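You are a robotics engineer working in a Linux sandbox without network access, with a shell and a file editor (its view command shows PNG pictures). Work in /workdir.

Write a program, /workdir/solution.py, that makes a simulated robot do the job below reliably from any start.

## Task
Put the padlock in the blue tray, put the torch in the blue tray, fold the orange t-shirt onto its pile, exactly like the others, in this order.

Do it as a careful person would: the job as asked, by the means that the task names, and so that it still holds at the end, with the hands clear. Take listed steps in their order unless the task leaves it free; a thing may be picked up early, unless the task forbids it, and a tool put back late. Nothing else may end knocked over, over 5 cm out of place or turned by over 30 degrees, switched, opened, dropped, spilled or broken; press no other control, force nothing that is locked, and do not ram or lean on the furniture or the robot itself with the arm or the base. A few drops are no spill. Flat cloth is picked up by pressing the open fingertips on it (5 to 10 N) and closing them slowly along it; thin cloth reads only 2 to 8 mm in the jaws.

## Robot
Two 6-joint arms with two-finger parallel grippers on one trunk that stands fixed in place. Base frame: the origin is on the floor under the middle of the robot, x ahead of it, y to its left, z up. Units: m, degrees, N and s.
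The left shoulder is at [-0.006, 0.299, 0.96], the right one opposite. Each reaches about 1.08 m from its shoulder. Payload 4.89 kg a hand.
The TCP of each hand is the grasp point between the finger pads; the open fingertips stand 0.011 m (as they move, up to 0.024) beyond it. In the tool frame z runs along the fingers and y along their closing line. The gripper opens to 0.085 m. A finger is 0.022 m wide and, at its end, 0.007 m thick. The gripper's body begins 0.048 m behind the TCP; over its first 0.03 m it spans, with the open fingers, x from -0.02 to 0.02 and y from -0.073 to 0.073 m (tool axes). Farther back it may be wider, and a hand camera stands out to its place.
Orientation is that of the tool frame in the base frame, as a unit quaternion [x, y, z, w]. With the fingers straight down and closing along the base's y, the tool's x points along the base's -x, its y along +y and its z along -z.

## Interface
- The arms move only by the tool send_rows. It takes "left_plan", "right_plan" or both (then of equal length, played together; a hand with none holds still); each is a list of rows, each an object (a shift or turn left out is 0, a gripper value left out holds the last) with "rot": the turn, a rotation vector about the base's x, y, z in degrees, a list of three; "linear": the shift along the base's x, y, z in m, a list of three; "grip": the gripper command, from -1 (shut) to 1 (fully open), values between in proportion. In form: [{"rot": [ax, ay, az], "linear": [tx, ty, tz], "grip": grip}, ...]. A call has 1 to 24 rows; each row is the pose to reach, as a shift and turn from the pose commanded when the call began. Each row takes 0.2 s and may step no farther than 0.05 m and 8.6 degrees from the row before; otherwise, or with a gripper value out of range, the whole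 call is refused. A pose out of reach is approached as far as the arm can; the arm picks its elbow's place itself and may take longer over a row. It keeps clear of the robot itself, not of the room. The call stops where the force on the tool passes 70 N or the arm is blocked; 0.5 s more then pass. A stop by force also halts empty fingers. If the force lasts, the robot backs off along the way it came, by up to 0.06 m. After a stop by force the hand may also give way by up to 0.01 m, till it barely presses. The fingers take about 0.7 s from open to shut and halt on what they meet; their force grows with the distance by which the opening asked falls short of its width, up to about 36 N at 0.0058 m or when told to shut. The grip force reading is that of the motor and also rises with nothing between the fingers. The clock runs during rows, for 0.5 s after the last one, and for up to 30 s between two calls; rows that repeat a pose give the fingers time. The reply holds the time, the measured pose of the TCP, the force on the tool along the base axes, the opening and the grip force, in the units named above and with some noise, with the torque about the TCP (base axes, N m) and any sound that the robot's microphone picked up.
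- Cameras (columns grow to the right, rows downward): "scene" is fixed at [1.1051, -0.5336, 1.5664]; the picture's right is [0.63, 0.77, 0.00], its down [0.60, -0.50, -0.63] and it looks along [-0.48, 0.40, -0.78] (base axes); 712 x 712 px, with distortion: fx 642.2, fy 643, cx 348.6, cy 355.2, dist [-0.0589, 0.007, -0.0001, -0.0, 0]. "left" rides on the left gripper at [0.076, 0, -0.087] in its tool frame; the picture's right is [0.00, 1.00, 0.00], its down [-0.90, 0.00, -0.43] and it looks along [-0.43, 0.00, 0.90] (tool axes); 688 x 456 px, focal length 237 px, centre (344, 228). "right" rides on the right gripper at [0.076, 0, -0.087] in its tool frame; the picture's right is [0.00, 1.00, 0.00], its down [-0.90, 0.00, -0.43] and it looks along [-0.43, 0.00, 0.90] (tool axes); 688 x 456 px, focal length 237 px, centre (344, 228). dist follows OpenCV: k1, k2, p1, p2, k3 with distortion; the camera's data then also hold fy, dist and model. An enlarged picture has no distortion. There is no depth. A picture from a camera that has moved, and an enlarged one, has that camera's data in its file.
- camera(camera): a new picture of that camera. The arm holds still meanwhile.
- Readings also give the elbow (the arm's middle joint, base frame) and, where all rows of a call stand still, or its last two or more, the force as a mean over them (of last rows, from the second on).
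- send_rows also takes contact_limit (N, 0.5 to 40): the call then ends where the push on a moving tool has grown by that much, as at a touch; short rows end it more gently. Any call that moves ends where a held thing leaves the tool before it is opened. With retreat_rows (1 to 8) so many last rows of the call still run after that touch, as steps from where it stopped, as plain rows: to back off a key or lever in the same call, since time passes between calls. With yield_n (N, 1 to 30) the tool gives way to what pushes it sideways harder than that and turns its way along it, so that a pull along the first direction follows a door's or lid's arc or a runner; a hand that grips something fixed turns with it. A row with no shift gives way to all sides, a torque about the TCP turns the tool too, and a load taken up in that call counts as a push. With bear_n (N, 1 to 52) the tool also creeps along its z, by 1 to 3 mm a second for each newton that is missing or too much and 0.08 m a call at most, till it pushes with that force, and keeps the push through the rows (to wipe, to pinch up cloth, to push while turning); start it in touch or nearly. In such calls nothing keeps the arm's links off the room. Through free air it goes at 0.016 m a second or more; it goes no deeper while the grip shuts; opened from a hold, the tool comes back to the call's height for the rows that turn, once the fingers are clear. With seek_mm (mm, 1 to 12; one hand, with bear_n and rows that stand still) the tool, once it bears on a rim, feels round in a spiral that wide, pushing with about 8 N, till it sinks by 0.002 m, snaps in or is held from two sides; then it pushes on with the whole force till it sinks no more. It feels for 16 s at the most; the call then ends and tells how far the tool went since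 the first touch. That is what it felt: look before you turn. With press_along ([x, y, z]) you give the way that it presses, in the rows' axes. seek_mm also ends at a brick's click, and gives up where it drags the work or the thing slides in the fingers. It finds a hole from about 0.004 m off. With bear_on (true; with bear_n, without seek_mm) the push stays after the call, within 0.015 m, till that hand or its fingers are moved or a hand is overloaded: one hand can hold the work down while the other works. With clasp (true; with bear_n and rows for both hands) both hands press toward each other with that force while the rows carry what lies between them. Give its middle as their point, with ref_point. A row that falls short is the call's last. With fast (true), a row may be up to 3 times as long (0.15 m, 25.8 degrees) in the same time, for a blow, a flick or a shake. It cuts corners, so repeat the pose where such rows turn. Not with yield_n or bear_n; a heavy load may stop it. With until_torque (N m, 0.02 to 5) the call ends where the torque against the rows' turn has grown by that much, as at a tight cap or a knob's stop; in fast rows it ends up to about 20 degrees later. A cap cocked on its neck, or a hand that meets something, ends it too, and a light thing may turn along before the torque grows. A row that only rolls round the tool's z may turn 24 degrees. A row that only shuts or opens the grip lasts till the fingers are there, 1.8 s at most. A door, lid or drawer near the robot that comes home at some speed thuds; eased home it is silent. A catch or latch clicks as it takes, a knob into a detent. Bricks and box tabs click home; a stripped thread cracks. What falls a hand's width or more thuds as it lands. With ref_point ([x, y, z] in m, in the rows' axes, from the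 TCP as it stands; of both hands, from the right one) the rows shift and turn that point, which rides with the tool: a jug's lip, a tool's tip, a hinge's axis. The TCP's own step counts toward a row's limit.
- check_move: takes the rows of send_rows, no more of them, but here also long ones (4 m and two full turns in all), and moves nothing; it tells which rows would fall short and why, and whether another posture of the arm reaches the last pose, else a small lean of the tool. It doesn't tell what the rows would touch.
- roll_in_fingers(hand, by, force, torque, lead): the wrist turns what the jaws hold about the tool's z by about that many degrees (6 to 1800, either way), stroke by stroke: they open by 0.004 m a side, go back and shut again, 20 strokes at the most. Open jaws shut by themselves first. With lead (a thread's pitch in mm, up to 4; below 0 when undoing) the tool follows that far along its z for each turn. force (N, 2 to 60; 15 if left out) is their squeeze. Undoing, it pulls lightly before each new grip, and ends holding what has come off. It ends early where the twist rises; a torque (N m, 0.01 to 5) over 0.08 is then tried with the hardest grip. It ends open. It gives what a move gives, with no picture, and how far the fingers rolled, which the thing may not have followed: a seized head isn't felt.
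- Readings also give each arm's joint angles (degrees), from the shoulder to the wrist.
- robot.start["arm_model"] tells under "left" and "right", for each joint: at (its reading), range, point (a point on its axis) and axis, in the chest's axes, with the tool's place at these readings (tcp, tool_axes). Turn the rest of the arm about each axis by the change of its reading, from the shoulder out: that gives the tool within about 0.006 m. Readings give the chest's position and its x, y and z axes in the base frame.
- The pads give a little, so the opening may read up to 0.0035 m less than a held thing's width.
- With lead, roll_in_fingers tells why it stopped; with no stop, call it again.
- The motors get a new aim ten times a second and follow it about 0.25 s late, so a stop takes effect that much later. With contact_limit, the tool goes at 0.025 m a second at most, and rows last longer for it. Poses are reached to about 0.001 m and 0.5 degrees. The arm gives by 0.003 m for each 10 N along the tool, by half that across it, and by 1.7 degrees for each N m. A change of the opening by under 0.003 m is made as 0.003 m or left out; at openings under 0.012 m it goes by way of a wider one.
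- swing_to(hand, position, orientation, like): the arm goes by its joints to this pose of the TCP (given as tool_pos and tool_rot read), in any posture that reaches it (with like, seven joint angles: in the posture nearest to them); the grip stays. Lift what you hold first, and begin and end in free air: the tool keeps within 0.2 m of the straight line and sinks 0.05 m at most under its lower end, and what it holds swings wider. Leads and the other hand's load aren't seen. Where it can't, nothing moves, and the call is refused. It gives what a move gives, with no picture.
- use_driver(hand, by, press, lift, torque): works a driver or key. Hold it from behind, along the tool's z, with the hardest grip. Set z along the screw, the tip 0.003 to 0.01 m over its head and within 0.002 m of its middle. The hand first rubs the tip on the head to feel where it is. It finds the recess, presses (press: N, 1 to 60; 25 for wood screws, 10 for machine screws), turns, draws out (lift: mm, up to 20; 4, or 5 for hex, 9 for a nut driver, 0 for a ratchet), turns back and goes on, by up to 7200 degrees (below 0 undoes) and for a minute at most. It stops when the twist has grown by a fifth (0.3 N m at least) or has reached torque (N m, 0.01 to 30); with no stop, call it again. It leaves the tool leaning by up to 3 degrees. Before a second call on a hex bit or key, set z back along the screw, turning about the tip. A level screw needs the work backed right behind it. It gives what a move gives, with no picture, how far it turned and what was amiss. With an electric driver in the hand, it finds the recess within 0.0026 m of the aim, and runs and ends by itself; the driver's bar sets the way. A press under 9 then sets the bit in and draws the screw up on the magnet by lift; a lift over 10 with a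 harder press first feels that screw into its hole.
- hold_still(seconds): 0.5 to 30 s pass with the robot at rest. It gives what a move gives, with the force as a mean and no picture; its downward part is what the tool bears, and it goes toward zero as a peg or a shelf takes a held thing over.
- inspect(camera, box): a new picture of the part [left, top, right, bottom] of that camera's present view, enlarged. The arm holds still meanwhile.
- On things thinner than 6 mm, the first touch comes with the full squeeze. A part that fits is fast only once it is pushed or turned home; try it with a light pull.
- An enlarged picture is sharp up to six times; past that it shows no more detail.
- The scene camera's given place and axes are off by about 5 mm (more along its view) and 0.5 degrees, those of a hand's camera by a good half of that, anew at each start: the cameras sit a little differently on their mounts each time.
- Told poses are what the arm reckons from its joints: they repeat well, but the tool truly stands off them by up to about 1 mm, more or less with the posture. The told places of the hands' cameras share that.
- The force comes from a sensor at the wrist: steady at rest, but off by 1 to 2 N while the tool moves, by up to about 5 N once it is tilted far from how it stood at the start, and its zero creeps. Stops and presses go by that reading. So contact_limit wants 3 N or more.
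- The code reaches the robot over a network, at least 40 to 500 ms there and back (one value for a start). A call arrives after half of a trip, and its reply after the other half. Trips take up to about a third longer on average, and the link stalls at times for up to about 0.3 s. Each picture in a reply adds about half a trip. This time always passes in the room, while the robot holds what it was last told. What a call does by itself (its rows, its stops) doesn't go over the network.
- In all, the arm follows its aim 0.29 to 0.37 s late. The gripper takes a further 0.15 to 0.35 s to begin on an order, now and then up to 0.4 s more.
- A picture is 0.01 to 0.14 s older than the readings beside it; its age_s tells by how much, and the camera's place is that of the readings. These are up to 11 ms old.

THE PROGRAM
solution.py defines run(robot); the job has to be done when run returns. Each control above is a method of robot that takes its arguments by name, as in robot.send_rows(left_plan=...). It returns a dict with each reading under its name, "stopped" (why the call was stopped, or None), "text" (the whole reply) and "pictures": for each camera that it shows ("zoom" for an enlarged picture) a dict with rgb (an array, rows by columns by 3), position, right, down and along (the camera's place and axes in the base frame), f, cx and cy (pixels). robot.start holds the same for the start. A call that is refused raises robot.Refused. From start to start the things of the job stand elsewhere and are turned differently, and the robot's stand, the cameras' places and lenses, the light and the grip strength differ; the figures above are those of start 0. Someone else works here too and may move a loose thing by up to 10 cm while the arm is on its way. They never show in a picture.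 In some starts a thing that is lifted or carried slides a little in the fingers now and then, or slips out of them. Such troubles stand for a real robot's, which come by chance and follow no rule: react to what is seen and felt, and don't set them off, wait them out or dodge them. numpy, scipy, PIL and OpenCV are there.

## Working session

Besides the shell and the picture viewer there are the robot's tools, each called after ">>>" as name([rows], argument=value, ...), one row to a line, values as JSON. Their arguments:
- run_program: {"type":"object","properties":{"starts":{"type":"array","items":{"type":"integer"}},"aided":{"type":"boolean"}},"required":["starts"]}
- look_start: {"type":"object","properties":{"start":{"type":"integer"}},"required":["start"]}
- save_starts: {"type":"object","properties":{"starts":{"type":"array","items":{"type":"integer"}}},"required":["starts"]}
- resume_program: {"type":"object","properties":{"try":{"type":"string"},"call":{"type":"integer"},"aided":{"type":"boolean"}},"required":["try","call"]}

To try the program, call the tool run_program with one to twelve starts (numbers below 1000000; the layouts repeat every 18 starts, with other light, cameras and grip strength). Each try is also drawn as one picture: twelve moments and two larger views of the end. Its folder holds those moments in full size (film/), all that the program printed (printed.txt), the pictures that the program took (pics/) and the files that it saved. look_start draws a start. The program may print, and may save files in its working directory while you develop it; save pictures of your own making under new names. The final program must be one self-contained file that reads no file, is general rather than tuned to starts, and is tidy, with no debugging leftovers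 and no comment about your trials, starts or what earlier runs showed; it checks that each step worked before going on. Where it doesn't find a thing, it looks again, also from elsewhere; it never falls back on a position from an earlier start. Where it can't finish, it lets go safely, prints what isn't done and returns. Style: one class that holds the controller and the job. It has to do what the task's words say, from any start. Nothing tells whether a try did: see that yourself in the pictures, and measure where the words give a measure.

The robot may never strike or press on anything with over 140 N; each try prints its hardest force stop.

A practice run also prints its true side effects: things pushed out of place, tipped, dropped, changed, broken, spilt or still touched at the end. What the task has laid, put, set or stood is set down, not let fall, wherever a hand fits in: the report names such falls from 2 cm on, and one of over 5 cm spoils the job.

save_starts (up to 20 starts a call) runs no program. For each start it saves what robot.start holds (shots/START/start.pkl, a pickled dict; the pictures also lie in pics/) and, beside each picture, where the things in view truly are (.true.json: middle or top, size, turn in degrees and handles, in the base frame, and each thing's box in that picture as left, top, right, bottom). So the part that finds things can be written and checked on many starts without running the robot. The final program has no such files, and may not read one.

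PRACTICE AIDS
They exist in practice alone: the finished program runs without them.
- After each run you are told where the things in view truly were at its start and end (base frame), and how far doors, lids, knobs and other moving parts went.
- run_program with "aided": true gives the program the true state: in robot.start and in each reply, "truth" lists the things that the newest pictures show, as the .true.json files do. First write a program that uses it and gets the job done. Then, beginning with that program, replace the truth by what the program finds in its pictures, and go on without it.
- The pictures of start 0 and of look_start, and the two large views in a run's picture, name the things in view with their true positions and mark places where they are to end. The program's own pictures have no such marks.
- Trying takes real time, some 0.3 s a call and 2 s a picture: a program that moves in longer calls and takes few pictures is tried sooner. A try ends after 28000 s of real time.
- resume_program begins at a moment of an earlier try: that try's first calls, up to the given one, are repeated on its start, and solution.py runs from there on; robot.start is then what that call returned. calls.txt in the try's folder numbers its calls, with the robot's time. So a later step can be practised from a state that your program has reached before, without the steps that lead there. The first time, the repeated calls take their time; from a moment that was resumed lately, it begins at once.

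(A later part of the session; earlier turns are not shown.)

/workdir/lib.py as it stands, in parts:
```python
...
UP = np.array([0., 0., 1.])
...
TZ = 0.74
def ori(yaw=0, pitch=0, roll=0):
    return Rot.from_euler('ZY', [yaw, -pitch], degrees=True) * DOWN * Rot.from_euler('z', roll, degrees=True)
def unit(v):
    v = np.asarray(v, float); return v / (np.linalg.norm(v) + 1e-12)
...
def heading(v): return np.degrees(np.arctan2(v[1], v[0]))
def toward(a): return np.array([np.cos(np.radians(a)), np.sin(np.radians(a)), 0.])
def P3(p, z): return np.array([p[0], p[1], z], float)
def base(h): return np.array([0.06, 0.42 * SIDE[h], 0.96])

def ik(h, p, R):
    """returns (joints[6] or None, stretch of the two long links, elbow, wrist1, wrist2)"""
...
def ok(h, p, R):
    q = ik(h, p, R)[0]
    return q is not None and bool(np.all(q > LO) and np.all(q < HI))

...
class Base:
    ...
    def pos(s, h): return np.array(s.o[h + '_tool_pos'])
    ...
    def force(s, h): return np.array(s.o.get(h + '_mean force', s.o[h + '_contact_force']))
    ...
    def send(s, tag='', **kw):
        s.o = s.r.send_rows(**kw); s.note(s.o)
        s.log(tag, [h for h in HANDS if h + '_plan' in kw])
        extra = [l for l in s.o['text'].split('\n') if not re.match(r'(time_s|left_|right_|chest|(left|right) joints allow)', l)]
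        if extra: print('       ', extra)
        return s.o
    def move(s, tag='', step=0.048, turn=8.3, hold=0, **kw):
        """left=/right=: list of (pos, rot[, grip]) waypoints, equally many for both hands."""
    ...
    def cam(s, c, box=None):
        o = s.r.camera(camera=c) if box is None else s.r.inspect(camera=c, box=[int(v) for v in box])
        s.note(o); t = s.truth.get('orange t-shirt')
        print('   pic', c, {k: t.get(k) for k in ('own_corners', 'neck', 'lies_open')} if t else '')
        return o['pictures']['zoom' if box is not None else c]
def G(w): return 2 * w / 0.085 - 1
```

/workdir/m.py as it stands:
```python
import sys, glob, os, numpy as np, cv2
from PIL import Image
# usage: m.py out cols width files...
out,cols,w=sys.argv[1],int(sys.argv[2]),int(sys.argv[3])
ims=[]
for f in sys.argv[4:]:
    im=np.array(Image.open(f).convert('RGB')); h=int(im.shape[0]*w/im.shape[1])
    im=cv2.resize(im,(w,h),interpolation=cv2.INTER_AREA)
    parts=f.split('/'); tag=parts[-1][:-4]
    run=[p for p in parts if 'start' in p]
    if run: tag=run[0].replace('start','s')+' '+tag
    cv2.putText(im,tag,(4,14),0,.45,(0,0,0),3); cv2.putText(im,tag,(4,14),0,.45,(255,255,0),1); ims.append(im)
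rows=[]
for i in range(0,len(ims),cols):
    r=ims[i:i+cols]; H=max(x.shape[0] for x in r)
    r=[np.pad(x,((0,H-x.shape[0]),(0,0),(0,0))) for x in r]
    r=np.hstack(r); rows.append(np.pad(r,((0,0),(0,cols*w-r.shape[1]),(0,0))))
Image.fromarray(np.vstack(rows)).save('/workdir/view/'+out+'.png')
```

View /workdir/view/a.png

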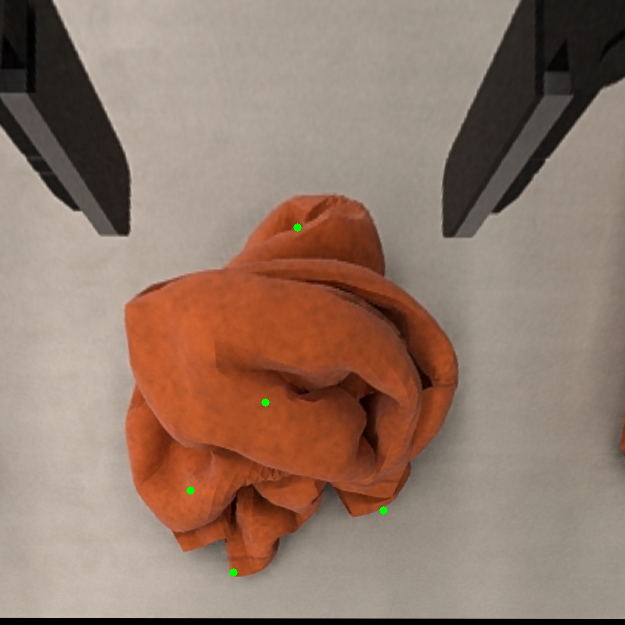

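```bash
cd /workdir; cat >> lib.py <<'E'
def tip_len(w): return 0.024 - (0.057 - np.sqrt(0.057 ** 2 - (w / 2 - 0.005) ** 2))
def tool(h, p, close_dir, lean=0, lean_dir=None):
    """fingers closing along close_dir (deg), leaning about that line; picks the turn that suits the arm"""
    best = None
    for yaw in (close_dir - 90, close_dir + 90):
        away = np.sign(toward(yaw) @ (np.asarray(p) - base(h) if lean_dir is None else toward(lean_dir))) or 1
        R = ori(yaw, lean * away); q = ik(h, P3(p, TZ + .02), R)[0]
        if q is None or not ok(h, P3(p, TZ + .02), R): continue
        if best is None or abs(q[5]) < best[0]: best = (abs(q[5]), R)
    return best and best[1]
def reach_tool(h, p, close_dir, least=0):
    for lean in range(least, 50, 5):
        R = tool(h, p, close_dir, lean)
        if R is not None:
            q, D, _ = ik(h, P3(p, TZ + .1) - .02 * R.apply(UP), R)
            if q is not None and D < .805: return R
def tcp_at(p, R, w, z=TZ):
    zt = R.apply(UP); xt = R.apply([1, 0, 0])
    return P3(p, z) - zt * tip_len(w) + xt * np.sign(xt[2]) * 0.011 * min(1, abs(xt[2]) * 20)
E
cat > solution.py <<'E'
import sys; sys.path.insert(0,'/workdir')
from lib import *
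YC={3:-0.15,8:-0.23,12:0.0,5:-0.1,2:-0.22,17:0.08}
class X(Base):
    def pinch(s,h,p,R,w=0.04,mode='pos'):
        t=tcp_at(p,R,w)
        s.move('above',**{h:[(t+UP*.12,R,G(w)),(t+UP*.04,R),(t+UP*.015,R),(t+UP*.004,R)]},hold=1)
        if mode=='pos':
            s.move('down',**{h:[(t-UP*.001,R)]},hold=1)
            s.move('close',**{h:[(tcp_at(p,R,v)-UP*.001,R,G(v) if v>0 else -1) for v in np.linspace(w,0,6)[1:]]},hold=2)
        else:
            s.send('bear',**{h+'_plan':[{}]*3},bear_n=7,press_along=[0,0,-1])
            s.send('close',**{h+'_plan':[{'grip':G(v)} for v in np.linspace(w,0,6)[1:]]+[{}]*2},bear_n=7,press_along=[0,0,-1])
def run(robot):
    x=X(robot); yc=YC[x.no]; mode='pos' if x.no in(3,12,2) else 'bear'
    step=0.048 if x.no in (3,8) else 0.09
    T=x.truth['orange t-shirt']; c=np.array(T['centre']); k=np.array(T['own_corners'][0]); d=unit(P3(k-c,0))
    p=k-d*.018; R=reach_tool('right',p,heading(d)+90)
    x.move('away',left=(np.array([.45,.45,1.15]),ori(0,0)),right=(P3(p,1.0),R),step=.1)
    x.pinch('right',p,R,mode=mode); x.cam('right')
    top=np.array([.62,min(yc,-.1),1.76]); Rt=ori(heading(top-base('right')),90)
    x.move('lift',right=[(P3(p,1.0),R),(top,Rt)],step=step)
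    v=np.array([.62,top[1]+.62,1.25])
    x.move('view',left=(v,ori(-75,55)),step=.1); x.cam('left'); x.cam('right')
    v=np.array([.3,top[1]+.42,1.25])
    x.move('view',left=(v,ori(-50,55)),step=.1); x.cam('left')
    T=x.truth['orange t-shirt']; low=min(T['own_corners'],key=lambda q:q[2]); L=top[2]-low[2]; print('L',L)
    a=np.array([.68,min(yc+.1,0.05),TZ+L-.01]); b=np.array([.68,a[1]-.36,TZ+L-.31])
    x.move('tail',right=[(a,ori(heading(a-base('right')),90)),(b,ori(10,70))],left=[(np.array([.5,a[1]+.25,1.15]),ori(-30,10)),(np.array([.62,a[1]+.08,1.08]),ori(-60,0))])
    x.cam('left')
    T=x.truth['orange t-shirt']; k=np.array(max(T['own_corners'],key=lambda q:q[1]))
    p=k+[0,-.02,0]; R=reach_tool('left',p,0)
    x.pinch('left',p,R,mode=mode); x.cam('left')
    x.move('up',left=[(P3(p,.9),R),(np.array([.62,yc+.36,1.45]),ori(-45,50))],right=[(b+[0,0,.1],None),(np.array([.62,yc-.36,1.45]),ori(45,50))],step=step)
    for i in range(8):
        x.move('stretch',left=(x.pos('left')+[0,.012,0],None),right=(x.pos('right')-[0,.012,0],None),hold=1)
        if x.force('right')[1]-x.force('left')[1]>f0+10 if i else False: break
        if not i: f0=x.force('right')[1]-x.force('left')[1]
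    x.cam('scene'); x.cam('left'); x.cam('right')
E
```

```text
(no output)
```

>>> run_program(starts=[3,8,12,5], aided=true)

```text
start 3: the program ran to its end; ended at 46 s after 29 calls; force stops 0; side effects: crew tee is still touched; picture: runs/004_start3/film.png
truly, at the start (base frame, m): padlock middle [0.617, 0.096, 0.749], turned 162.0 degrees; blue tray inside top [0.72, 0.25, 0.744], turned -90.0 degrees; torch middle [0.599, 0.362, 0.754], turned 121.0 degrees; orange t-shirt middle [0.678, -0.18, 0.781], its own corners (two of the hem, then the upper outer ends) [[0.542, -0.137, 0.742], [0.678, -0.162, 0.741], [0.592, -0.257, 0.743], [0.608, -0.102, 0.741]], the middle of its top edge [0.818, -0.188, 0.749], 13% lying open; blue tray middle [0.72, 0.25, 0.757], turned -90.0 degrees
truly, at the end (base frame, m): padlock middle [0.617, 0.096, 0.749], turned 162.0 degrees; blue tray inside top [0.72, 0.25, 0.744], turned -90.0 degrees; torch middle [0.599, 0.362, 0.754], turned 121.0 degrees; orange t-shirt middle [0.655, -0.225, 1.473], its own corners (two of the hem, then the upper outer ends) [[0.636, -0.237, 1.721], [0.656, -0.276, 1.374], [0.624, -0.194, 1.081], [0.664, -0.295, 1.689]], the middle of its top edge [0.639, -0.226, 1.366], 6% lying open
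nd 4.0 degrees)", 'stops so far: 2']
   pic left {'own_corners': [[0.637, -0.141, 1.721], [0.655, -0.182, 1.374], [0.626, -0.102, 1.081], [0.664, -0.199, 1.689]], 'neck': [0.64, -0.131, 1.366], 'lies_open': 0.06}
[   493] t=31.5 up STOP=stopped in row 1 (left hand): the arm was blocked (arm near the robot's body); the commanded pose is now the measured one | l [0.323, 0.274, 1.239] F[-0.6, 0.3, 0.1] w32.4 | r [0.619, -0.15, 1.742] F[-1.3, 5.1, 0.5] w4.1
        ["left hand out of reach, approached as far as the arm can: row 1 (row 1: the arm would meet the robot's body; short by 0.03 m and 3.0 degrees)", 'stops so far: 3', "stopped in row 1 (left hand): the arm was blocked (arm near the robot's body); the commanded pose is now the measured one"]
[   507] t=33.0 stretch | l [0.323, 0.286, 1.239] F[-0.1, 0.1, 0.7] w32.4 | r [0.618, -0.162, 1.742] F[-2.0, 5.8, 0.6] w4.1
        ['stops so far: 3']
[   521] t=34.5 stretch | l [0.323, 0.298, 1.239] F[-0.3, 0.5, 0.5] w32.4 | r [0.619, -0.174, 1.742] F[-1.9, 5.5, 1.2] w4.1
        ['stops so far: 3']
[   533] t=36.0 stretch | l [0.323, 0.31, 1.239] F[-0.6, 0.5, 0.4] w32.4 | r [0.619, -0.186, 1.743] F[-1.6, 5.6, 1.2] w4.1
        ['stops so far: 3']
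[   544] t=37.5 stretch | l [0.322, 0.322, 1.239] F[0.2, 0.3, -0.4] w32.4 | r [0.619, -0.198, 1.742] F[-1.4, 6.1, 1.1] w4.1
        ['stops so far: 3']
[   555] t=39.0 stretch | l [0.323, 0.334, 1.239] F[-0.7, 0.8, 1.0] w32.4 | r [0.618, -0.21, 1.742] F[-1.7, 5.4, 0.8] w4.1
        ['stops so far: 3']
[   568] t=40.5 stretch | l [0.323, 0.346, 1.239] F[0.5, 0.5, 0.8] w32.4 | r [0.619, -0.221, 1.743] F[-1.6, 5.6, 0.8] w4.1
        ['stops so far: 3']
[   584] t=42.0 stretch | l [0.323, 0.358, 1.239] F[-0.4, -0.3, 0.5] w32.4 | r [0.619, -0.233, 1.742] F[-1.6, 5.4, 0.7] w4.1
        ['stops so far: 3']
[   599] t=43.6 stretch | l [0.323, 0.37, 1.239] F[0.6, -0.5, 0.6] w32.4 | r [0.619, -0.246, 1.743] F[-1.5, 5.7, 0.8] w4.1
        ['stops so far: 3']
   pic scene {'own_corners': [[0.636, -0.237, 1.721], [0.656, -0.276, 1.374], [0.624, -0.185, 1.082], [0.664, -0.295, 1.688]], 'neck': [0.639, -0.225, 1.365], 'lies_open': 0.06}
   pic left {'own_corners': [[0.636, -0.237, 1.721], [0.655, -0.28, 1.374], [0.628, -0.199, 1.081], [0.663, -0.296, 1.689]], 'neck': [0.639, -0.23, 1.365], 'lies_open': 0.06}
   pic right {'own_corners': [[0.636, -0.237, 1.721], [0.656, -0.277, 1.374], [0.625, -0.205, 1.081], [0.664, -0.295, 1.689]], 'neck': [0.639, -0.228, 1.366], 'lies_open': 0.06}

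start 8: the program ran to its end; ended at 54 s after 29 calls; force stops 0; side effects: crew tee is still touched; picture: runs/004_start8/film.png
truly, at the start (base frame, m): padlock middle [0.558, 0.255, 0.749], turned 131.0 degrees; blue tray inside top [0.72, 0.15, 0.744], turned -90.0 degrees; torch middle [0.503, 0.069, 0.754], turned 50.0 degrees; orange t-shirt middle [0.686, -0.25, 0.781], its own corners (two of the hem, then the upper outer ends) [[0.546, -0.223, 0.742], [0.684, -0.232, 0.741], [0.61, -0.337, 0.743], [0.607, -0.18, 0.741]], the middle of its top edge [0.826, -0.242, 0.749], 13% lying open; blue tray middle [0.72, 0.15, 0.757], turned -90.0 degrees
truly, at the end (base frame, m): blue tray inside top [0.72, 0.15, 0.744], turned -90.0 degrees; torch middle [0.503, 0.069, 0.754], turned 50.0 degrees; orange t-shirt middle [0.627, 0.193, 1.013], its own corners (two of the hem, then the upper outer ends) [[0.558, 0.2, 0.887], [0.541, 0.039, 0.742], [0.638, 0.208, 0.741], [0.623, 0.221, 1.429]], the middle of its top edge [0.592, 0.2, 1.063], 10% lying open
000000000001
[   364] t=28.9 tail | l [0.62, -0.05, 1.081] F[0.6, 0.1, -0.5] w85.3 | r [0.68, -0.491, 1.449] F[-1.1, -1.0, -1.5] w0.0
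   pic left {'own_corners': [[0.452, -0.173, 0.742], [0.585, -0.208, 0.741], [0.611, -0.359, 0.744], [0.516, -0.126, 0.75]], 'neck': [0.643, -0.218, 0.742], 'lies_open': 0.16}
[   383] t=32.4 above | l [0.516, -0.146, 0.767] F[0.6, -0.9, 3.2] w40.1
[   402] t=33.8 bear | l [0.516, -0.147, 0.766] F[0.3, 0.0, 5.2] w40.1
[   448] t=36.9 close | l [0.517, -0.146, 0.768] F[2.1, 0.2, 7.4] w2.4
   pic left {'own_corners': [[0.452, -0.173, 0.742], [0.585, -0.208, 0.741], [0.611, -0.359, 0.744], [0.516, -0.137, 0.752]], 'neck': [0.643, -0.218, 0.742], 'lies_open': 0.16}
[   522] t=42.5 up | l [0.618, 0.13, 1.446] F[-0.6, 1.0, 1.1] w2.0 | r [0.62, -0.59, 1.45] F[-0.3, -0.1, -0.8] w0.0
[   533] t=43.8 stretch | l [0.618, 0.142, 1.446] F[-1.0, 0.4, 1.3] w2.0 | r [0.62, -0.602, 1.45] F[-0.4, 0.0, -1.4] w0.0
[   543] t=45.1 stretch | l [0.618, 0.154, 1.447] F[-0.6, 0.6, 1.1] w2.0 | r [0.619, -0.613, 1.45] F[-0.6, 0.2, -1.3] w0.0
[   552] t=46.4 stretch | l [0.618, 0.166, 1.447] F[-1.2, 0.7, 1.3] w2.0 | r [0.62, -0.626, 1.45] F[-0.2, -0.1, -1.4] w0.0
[   561] t=47.7 stretch | l [0.618, 0.178, 1.447] F[-0.7, 0.6, 1.3] w2.0 | r [0.62, -0.638, 1.45] F[-0.5, 0.1, -1.2] w0.0
[   574] t=49.0 stretch | l [0.618, 0.19, 1.447] F[-0.8, 0.6, 0.6] w2.0 | r [0.62, -0.65, 1.449] F[-0.8, 0.1, -1.4] w0.0
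[   585] t=50.2 stretch | l [0.618, 0.202, 1.446] F[-0.6, 0.4, 1.3] w2.0 | r [0.62, -0.662, 1.45] F[-0.4, 0.2, -0.8] w0.0
[   597] t=51.5 stretch | l [0.618, 0.214, 1.447] F[-1.1, 0.5, 1.3] w2.0 | r [0.62, -0.673, 1.45] F[-0.5, -0.1, -1.1] w0.0
   !! ik stretch right [0, 1] [ 0.6201 -0.6853  1.4501] (array([ -56.04906986,   32.21540656,    6.13144684,   25.80946232,
         41.06966032, -106.6901506 ]), np.float64(0.8158326542975488))
[   607] t=52.8 stretch | l [0.618, 0.226, 1.446] F[-1.2, 0.7, 1.0] w2.0 | r [0.62, -0.685, 1.45] F[-0.1, 0.1, -0.9] w0.0
   pic scene {'own_corners': [[0.559, 0.197, 0.887], [0.541, 0.038, 0.742], [0.638, 0.208, 0.741], [0.623, 0.221, 1.429]], 'neck': [0.592, 0.2, 1.063], 'lies_open': 0.1}
   pic left {'own_corners': [[0.557, 0.202, 0.887], [0.541, 0.038, 0.742], [0.638, 0.208, 0.741], [0.623, 0.221, 1.429]], 'neck': [0.592, 0.201, 1.063], 'lies_open': 0.1}
   pic right {'own_corners': [[0.558, 0.2, 0.887], [0.541, 0.039, 0.742], [0.638, 0.208, 0.741], [0.623, 0.221, 1.429]], 'neck': [0.592, 0.2, 1.063], 'lies_open': 0.1}

start 12: the program ran to its end; ended at 51 s after 24 calls; force stops 0; side effects: crew tee is still touched; picture: runs/004_start12/film.png
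truly, at the start (base frame, m): padlock middle [0.52, 0.48, 0.749], turned -51.0 degrees; blue tray inside top [0.72, 0.45, 0.744], turned -90.0 degrees; torch middle [0.558, 0.31, 0.754], turned -110.0 degrees; orange t-shirt middle [0.695, 0.035, 0.781], its own corners (two of the hem, then the upper outer ends) [[0.58, 0.119, 0.742], [0.701, 0.053, 0.741], [0.59, -0.011, 0.743], [0.654, 0.132, 0.741]], the middle of its top edge [0.826, -0.017, 0.749], 13% lying open; blue tray middle [0.72, 0.45, 0.757], turned -90.0 degrees
truly, at the end (base frame, m): padlock middle [0.52, 0.48, 0.749], turned -51.0 degrees; blue tray inside top [0.72, 0.45, 0.744], turned -90.0 degrees; torch middle [0.558, 0.31, 0.754], turned -110.0 degrees; orange t-shirt middle [0.642, -0.051, 1.397], its own corners (two of the hem, then the upper outer ends) [[0.622, -0.387, 1.421], [0.651, -0.081, 1.157], [0.616, 0.394, 1.412], [0.597, -0.322, 1.355]], the middle of its top edge [0.635, 0.03, 1.324], 16% lying open
eft {'own_corners': [[0.636, -0.092, 1.728], [0.623, -0.144, 1.378], [0.652, -0.006, 1.088], [0.651, -0.139, 1.686]], 'neck': [0.631, -0.08, 1.372], 'lies_open': 0.07}
   pic right {'own_corners': [[0.636, -0.092, 1.728], [0.621, -0.148, 1.379], [0.657, -0.016, 1.087], [0.651, -0.139, 1.686]], 'neck': [0.631, -0.084, 1.372], 'lies_open': 0.07}
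   !! ik view left [3] [0.3  0.32 1.25] (None, 0)
[   339] t=21.4 view | l [0.309, 0.324, 1.249] F[0.2, 3.7, 1.4] w85.3
        ['left hand out of reach, approached as far as the arm can: row 4 (row 4: joint 6 at its end (1 is at the shoulder); short by 0.008 m and 1.0 degrees)']
   pic left {'own_corners': [[0.637, -0.091, 1.727], [0.617, -0.144, 1.379], [0.652, -0.013, 1.087], [0.653, -0.138, 1.685]], 'neck': [0.632, -0.082, 1.372], 'lies_open': 0.07}
L 0.673
[   416] t=27.8 tail | l [0.618, 0.13, 1.081] F[0.0, 0.7, 0.6] w85.3 | r [0.68, -0.31, 1.102] F[0.6, -1.6, 2.4] w4.1
   pic left {'own_corners': [[0.695, -0.306, 1.075], [0.66, -0.264, 0.742], [0.701, 0.113, 0.741], [0.715, -0.344, 1.019]], 'neck': [0.675, -0.198, 0.748], 'lies_open': 0.21}
[   467] t=32.1 above | l [0.701, 0.092, 0.766] F[-0.1, -0.1, 0.7] w40.5
[   481] t=33.5 down | l [0.702, 0.093, 0.764] F[-1.6, 1.1, 8.4] w40.8
[   554] t=41.1 close | l [0.702, 0.092, 0.766] F[-1.2, 0.5, 14.1] w6.7
   pic left {'own_corners': [[0.695, -0.306, 1.076], [0.66, -0.264, 0.742], [0.703, 0.119, 0.749], [0.715, -0.344, 1.02]], 'neck': [0.675, -0.198, 0.748], 'lies_open': 0.2}
[   600] t=44.7 up | l [0.62, 0.36, 1.442] F[-0.4, 0.3, -0.1] w3.5 | r [0.62, -0.359, 1.451] F[0.1, 0.6, 0.5] w3.5
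[   615] t=46.1 stretch | l [0.619, 0.371, 1.443] F[-0.6, -2.3, 0.7] w3.5 | r [0.619, -0.37, 1.452] F[0.7, 3.0, 1.0] w3.5
[   630] t=47.5 stretch | l [0.618, 0.382, 1.443] F[-0.2, -5.4, 0.1] w3.5 | r [0.619, -0.381, 1.452] F[0.6, 5.7, 1.2] w4.1
[   649] t=49.0 stretch | l [0.619, 0.393, 1.443] F[0.1, -8.7, 0.5] w3.5 | r [0.619, -0.392, 1.451] F[0.4, 10.5, 1.0] w4.1
   pic scene {'own_corners': [[0.622, -0.387, 1.421], [0.651, -0.081, 1.158], [0.616, 0.394, 1.412], [0.598, -0.322, 1.355]], 'neck': [0.635, 0.03, 1.324], 'lies_open': 0.16}
   pic left {'own_corners': [[0.622, -0.387, 1.421], [0.651, -0.081, 1.157], [0.616, 0.394, 1.412], [0.597, -0.322, 1.355]], 'neck': [0.635, 0.03, 1.324], 'lies_open': 0.16}
   pic right {'own_corners': [[0.622, -0.387, 1.421], [0.651, -0.081, 1.157], [0.616, 0.394, 1.412], [0.597, -0.322, 1.355]], 'neck': [0.635, 0.03, 1.324], 'lies_open': 0.16}

start 5: the program ran to its end; ended at 63 s after 29 calls; force stops 0; side effects: crew tee is still touched; picture: runs/004_start5/film.png
truly, at the start (base frame, m): padlock middle [0.571, 0.218, 0.749], turned -58.0 degrees; blue tray inside top [0.72, 0.25, 0.744], turned -90.0 degrees; torch middle [0.554, 0.056, 0.754], turned -94.0 degrees; orange t-shirt middle [0.771, -0.252, 0.781], its own corners (two of the hem, then the upper outer ends) [[0.628, -0.257, 0.742], [0.765, -0.235, 0.741], [0.716, -0.353, 0.743], [0.679, -0.201, 0.741]], the middle of its top edge [0.906, -0.213, 0.749], 13% lying open; blue tray middle [0.72, 0.25, 0.757], turned -90.0 degrees
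truly, at the end (base frame, m): padlock middle [0.571, 0.218, 0.749], turned -58.0 degrees; blue tray inside top [0.72, 0.25, 0.744], turned -90.0 degrees; torch middle [0.554, 0.056, 0.754], turned -94.0 degrees; orange t-shirt middle [0.638, -0.526, 1.136], its own corners (two of the hem, then the upper outer ends) [[0.623, -0.551, 1.426], [0.646, -0.623, 1.028], [0.579, -0.514, 0.749], [0.635, -0.578, 1.341]], the middle of its top edge [0.63, -0.57, 1.046], 6% lying open
.2, 0.0] w85.1 | r [0.68, -0.36, 1.102] F[0.7, -0.9, -3.7] w5.3
   pic left {'own_corners': [[0.693, -0.357, 1.082], [0.661, -0.223, 0.764], [0.691, 0.041, 0.742], [0.671, -0.373, 1.016]], 'neck': [0.692, -0.217, 0.769], 'lies_open': 0.16}
[   516] t=35.0 above | l [0.691, 0.021, 0.766] F[-0.9, 0.1, 2.7] w39.9
[   535] t=36.7 bear | l [0.692, 0.021, 0.766] F[-0.5, 0.3, 5.0] w39.9
[   641] t=45.2 close | l [0.692, 0.021, 0.768] F[1.1, 0.5, 7.1] w7.2
   pic left {'own_corners': [[0.693, -0.357, 1.083], [0.661, -0.223, 0.764], [0.687, 0.045, 0.742], [0.67, -0.374, 1.016]], 'neck': [0.692, -0.216, 0.769], 'lies_open': 0.15}
[   683] t=48.9 up | l [0.618, 0.258, 1.447] F[-0.3, -6.8, -1.8] w6.8 | r [0.619, -0.458, 1.452] F[-0.7, 5.6, -2.3] w3.0
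[   696] t=50.5 stretch | l [0.618, 0.269, 1.446] F[-0.6, -10.8, -1.5] w6.8 | r [0.619, -0.468, 1.452] F[-0.9, 9.5, -2.2] w3.0
[   711] t=52.1 stretch | l [0.618, 0.28, 1.447] F[0.1, -11.4, -1.8] w6.8 | r [0.619, -0.48, 1.452] F[-0.8, 11.1, -2.3] w3.0
[   726] t=53.5 stretch STOP=stopped in row 2 (left hand): the held thing left the tool; the commanded pose is now the measured one | l [0.619, 0.296, 1.447] F[-0.5, -0.6, -1.4] w0.0 | r [0.62, -0.496, 1.45] F[-0.2, -0.6, -3.3] w3.0
        ['stopped in row 2 (left hand): the held thing left the tool; the commanded pose is now the measured one']
[   739] t=55.0 stretch | l [0.619, 0.308, 1.447] F[0.6, -0.1, -0.6] w0.0 | r [0.62, -0.508, 1.45] F[-0.8, -0.5, -3.1] w3.0
[   749] t=56.6 stretch | l [0.619, 0.32, 1.447] F[0.1, -0.7, -1.4] w0.0 | r [0.619, -0.52, 1.45] F[-0.7, -0.3, -3.3] w3.0
[   763] t=58.2 stretch | l [0.619, 0.332, 1.447] F[0.4, -1.1, -1.4] w0.0 | r [0.619, -0.532, 1.45] F[-0.5, -0.1, -2.9] w3.0
[   774] t=59.7 stretch | l [0.619, 0.344, 1.447] F[0.3, -0.8, -1.7] w0.0 | r [0.619, -0.544, 1.45] F[-0.9, -0.1, -3.0] w3.0
[   783] t=61.2 stretch | l [0.619, 0.355, 1.447] F[0.0, -1.0, -1.7] w0.0 | r [0.619, -0.556, 1.45] F[-0.3, -0.3, -3.2] w3.0
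   pic scene {'own_corners': [[0.623, -0.551, 1.426], [0.651, -0.62, 1.028], [0.579, -0.512, 0.75], [0.635, -0.578, 1.341]], 'neck': [0.63, -0.569, 1.046], 'lies_open': 0.06}
   pic left {'own_corners': [[0.623, -0.551, 1.426], [0.649, -0.623, 1.028], [0.577, -0.514, 0.75], [0.635, -0.578, 1.341]], 'neck': [0.628, -0.573, 1.046], 'lies_open': 0.06}
   pic right {'own_corners': [[0.623, -0.551, 1.426], [0.638, -0.627, 1.029], [0.578, -0.514, 0.749], [0.633, -0.578, 1.341]], 'neck': [0.625, -0.573, 1.046], 'lies_open': 0.06}
```

```bash
cd /workdir/runs; ls 004_start12/pics/*.png; python3 ../m.py a 4 480 004_start12/pics/0{0[1-9],[1-9]?}*.png 004_start8/pics/00[1-9]*.png; grep -v "pic\|stops so" 004_start8/printed.txt | cut -c1-170 | head -12;  grep -v "pic\|stops so" 004_start12/printed.txt | cut -c1-170 | head -8; grep -v "pic\|stops so" 004_start5/printed.txt | cut -c1-170 | head -8; grep -v "pic\|stops so" 004_start3/printed.txt | cut -c1-250 | head -14
```

```text
004_start12/pics/000_left.png
004_start12/pics/000_right.png
004_start12/pics/000_scene.png
004_start12/pics/007_right.png
004_start12/pics/011_left.png
004_start12/pics/012_right.png
004_start12/pics/014_left.png
004_start12/pics/017_left.png
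004_start12/pics/023_left.png
004_start12/pics/029_scene.png
004_start12/pics/030_left.png
004_start12/pics/031_right.png
[     2] t=2.3 away | l [0.451, 0.451, 1.149] F[0.3, 0.1, 0.3] w85.3 | r [0.564, -0.226, 1.0] F[0.1, -0.1, -0.1] w85.3
[    21] t=4.8 above | r [0.564, -0.227, 0.767] F[0.1, -0.3, 3.3] w40.1
[    62] t=6.2 bear | r [0.564, -0.226, 0.766] F[-0.1, -0.4, 5.0] w40.1
[   201] t=14.1 close | r [0.564, -0.226, 0.768] F[0.6, 0.9, 7.2] w6.8
[   328] t=17.9 lift STOP=stopped in row 13 (right hand): the held thing left the tool; the commanded pose is now the measured one | r [0.588, -0.228, 1.332] F[-0.7, -0.7
        ['stopped in row 13 (right hand): the held thing left the tool; the commanded pose is now the measured one']
[   344] t=20.1 view | l [0.62, 0.391, 1.249] F[-0.8, 1.4, 2.1] w85.3
   !! ik view left [3] [0.3  0.19 1.25] (None, 0)
[   352] t=22.7 view | l [0.348, 0.219, 1.25] F[-0.8, 1.0, 2.6] w85.3
        ["left hand out of reach, approached as far as the arm can: row 4 (row 4: the arm would meet the robot's body; short by 0.056 m and 4.0 degrees)"]
L 1.0190000000000001
[   364] t=28.9 tail | l [0.62, -0.05, 1.081] F[0.6, 0.1, -0.5] w85.3 | r [0.68, -0.491, 1.449] F[-1.1, -1.0, -1.5] w0.0
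[     2] t=2.4 away | l [0.45, 0.45, 1.15] F[-0.9, -0.3, 0.1] w85.3 | r [0.595, 0.109, 1.0] F[0.1, 0.1, -0.3] w85.3
[    20] t=5.0 above | r [0.594, 0.108, 0.768] F[-0.4, 0.1, 4.2] w40.0
[    55] t=6.4 down | r [0.595, 0.109, 0.766] F[-0.4, 0.2, 13.9] w41.6
[   136] t=10.4 close | r [0.596, 0.11, 0.768] F[1.9, 3.2, 21.5] w4.3
[   205] t=14.6 lift | r [0.617, -0.103, 1.748] F[-0.1, -2.4, 2.1] w4.1
[   260] t=17.6 view | l [0.619, 0.52, 1.251] F[-0.3, 1.5, 0.7] w85.3
   !! ik view left [3] [0.3  0.32 1.25] (None, 0)
[   339] t=21.4 view | l [0.309, 0.324, 1.249] F[0.2, 3.7, 1.4] w85.3
[     2] t=1.7 away | l [0.45, 0.45, 1.15] F[-0.1, 0.4, 0.2] w85.1 | r [0.646, -0.256, 1.0] F[0.0, 0.0, 0.2] w85.1
[    21] t=4.5 above | r [0.645, -0.256, 0.767] F[0.0, -0.1, 2.6] w39.9
[    66] t=6.2 bear | r [0.646, -0.256, 0.766] F[-0.2, -0.4, 5.2] w39.9
[   200] t=14.6 close | r [0.646, -0.256, 0.767] F[-1.1, 0.2, 7.4] w6.5
[   330] t=19.1 lift | r [0.619, -0.1, 1.758] F[-0.6, -1.5, -4.1] w5.7
[   358] t=21.6 view | l [0.619, 0.52, 1.25] F[0.6, -1.4, -1.3] w85.1
   !! ik view left [3] [0.3  0.32 1.25] (None, 0)
[   405] t=25.6 view | l [0.307, 0.324, 1.251] F[0.0, -0.3, -2.1] w85.1
[     2] t=1.8 away | l [0.45, 0.45, 1.15] F[1.0, -0.1, -0.2] w85.2 | r [0.559, -0.142, 1.0] F[0.4, -0.1, 0.1] w85.2
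[    21] t=4.6 above | r [0.56, -0.142, 0.768] F[0.4, 0.1, 2.3] w39.6
[    61] t=6.1 down | r [0.56, -0.142, 0.766] F[0.8, 0.3, 13.3] w40.8
[   149] t=9.8 close | r [0.56, -0.141, 0.767] F[0.7, 5.9, 25.2] w5.5
[   276] t=15.9 lift | r [0.618, -0.152, 1.749] F[-1.6, 5.0, 0.4] w4.1
[   337] t=18.2 view | l [0.62, 0.47, 1.25] F[-0.8, 0.8, -0.5] w85.2
   !! ik view left [3] [0.3  0.27 1.25] (None, 0)
[   386] t=22.4 view | l [0.317, 0.28, 1.25] F[-0.3, 0.9, 0.8] w85.2
        ["left hand out of reach, approached as far as the arm can: row 4 (row 4: the arm can't take that pose from this posture; short by 0.02 m and 1.0 degrees)"]
L 0.6719999999999999
[   412] t=24.4 tail STOP=stopped in row 2 (left hand): the arm was blocked (arm near the robot's body); the commanded pose is now the measured one | l [0.32, 0.282, 1.245] F[-2.1, -2.5, -0.2] w85.2 | r [0.623, -0.15, 1.74] F[0.4, 6.0, 0.6] w4.1
[   435] t=26.2 above STOP=stopped in row 1 (left hand): the arm was blocked (arm near the robot's body); the commanded pose is now the measured one | l [0.319, 0.281, 1.246] F[-0.1, 1.6, 0.7] w47.3
[   455] t=27.8 down | l [0.323, 0.274, 1.239] F[-0.6, 0.6, -0.6] w40.3
[   477] t=29.8 close | l [0.323, 0.274, 1.239] F[-0.7, 0.4, -0.1] w32.4
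```

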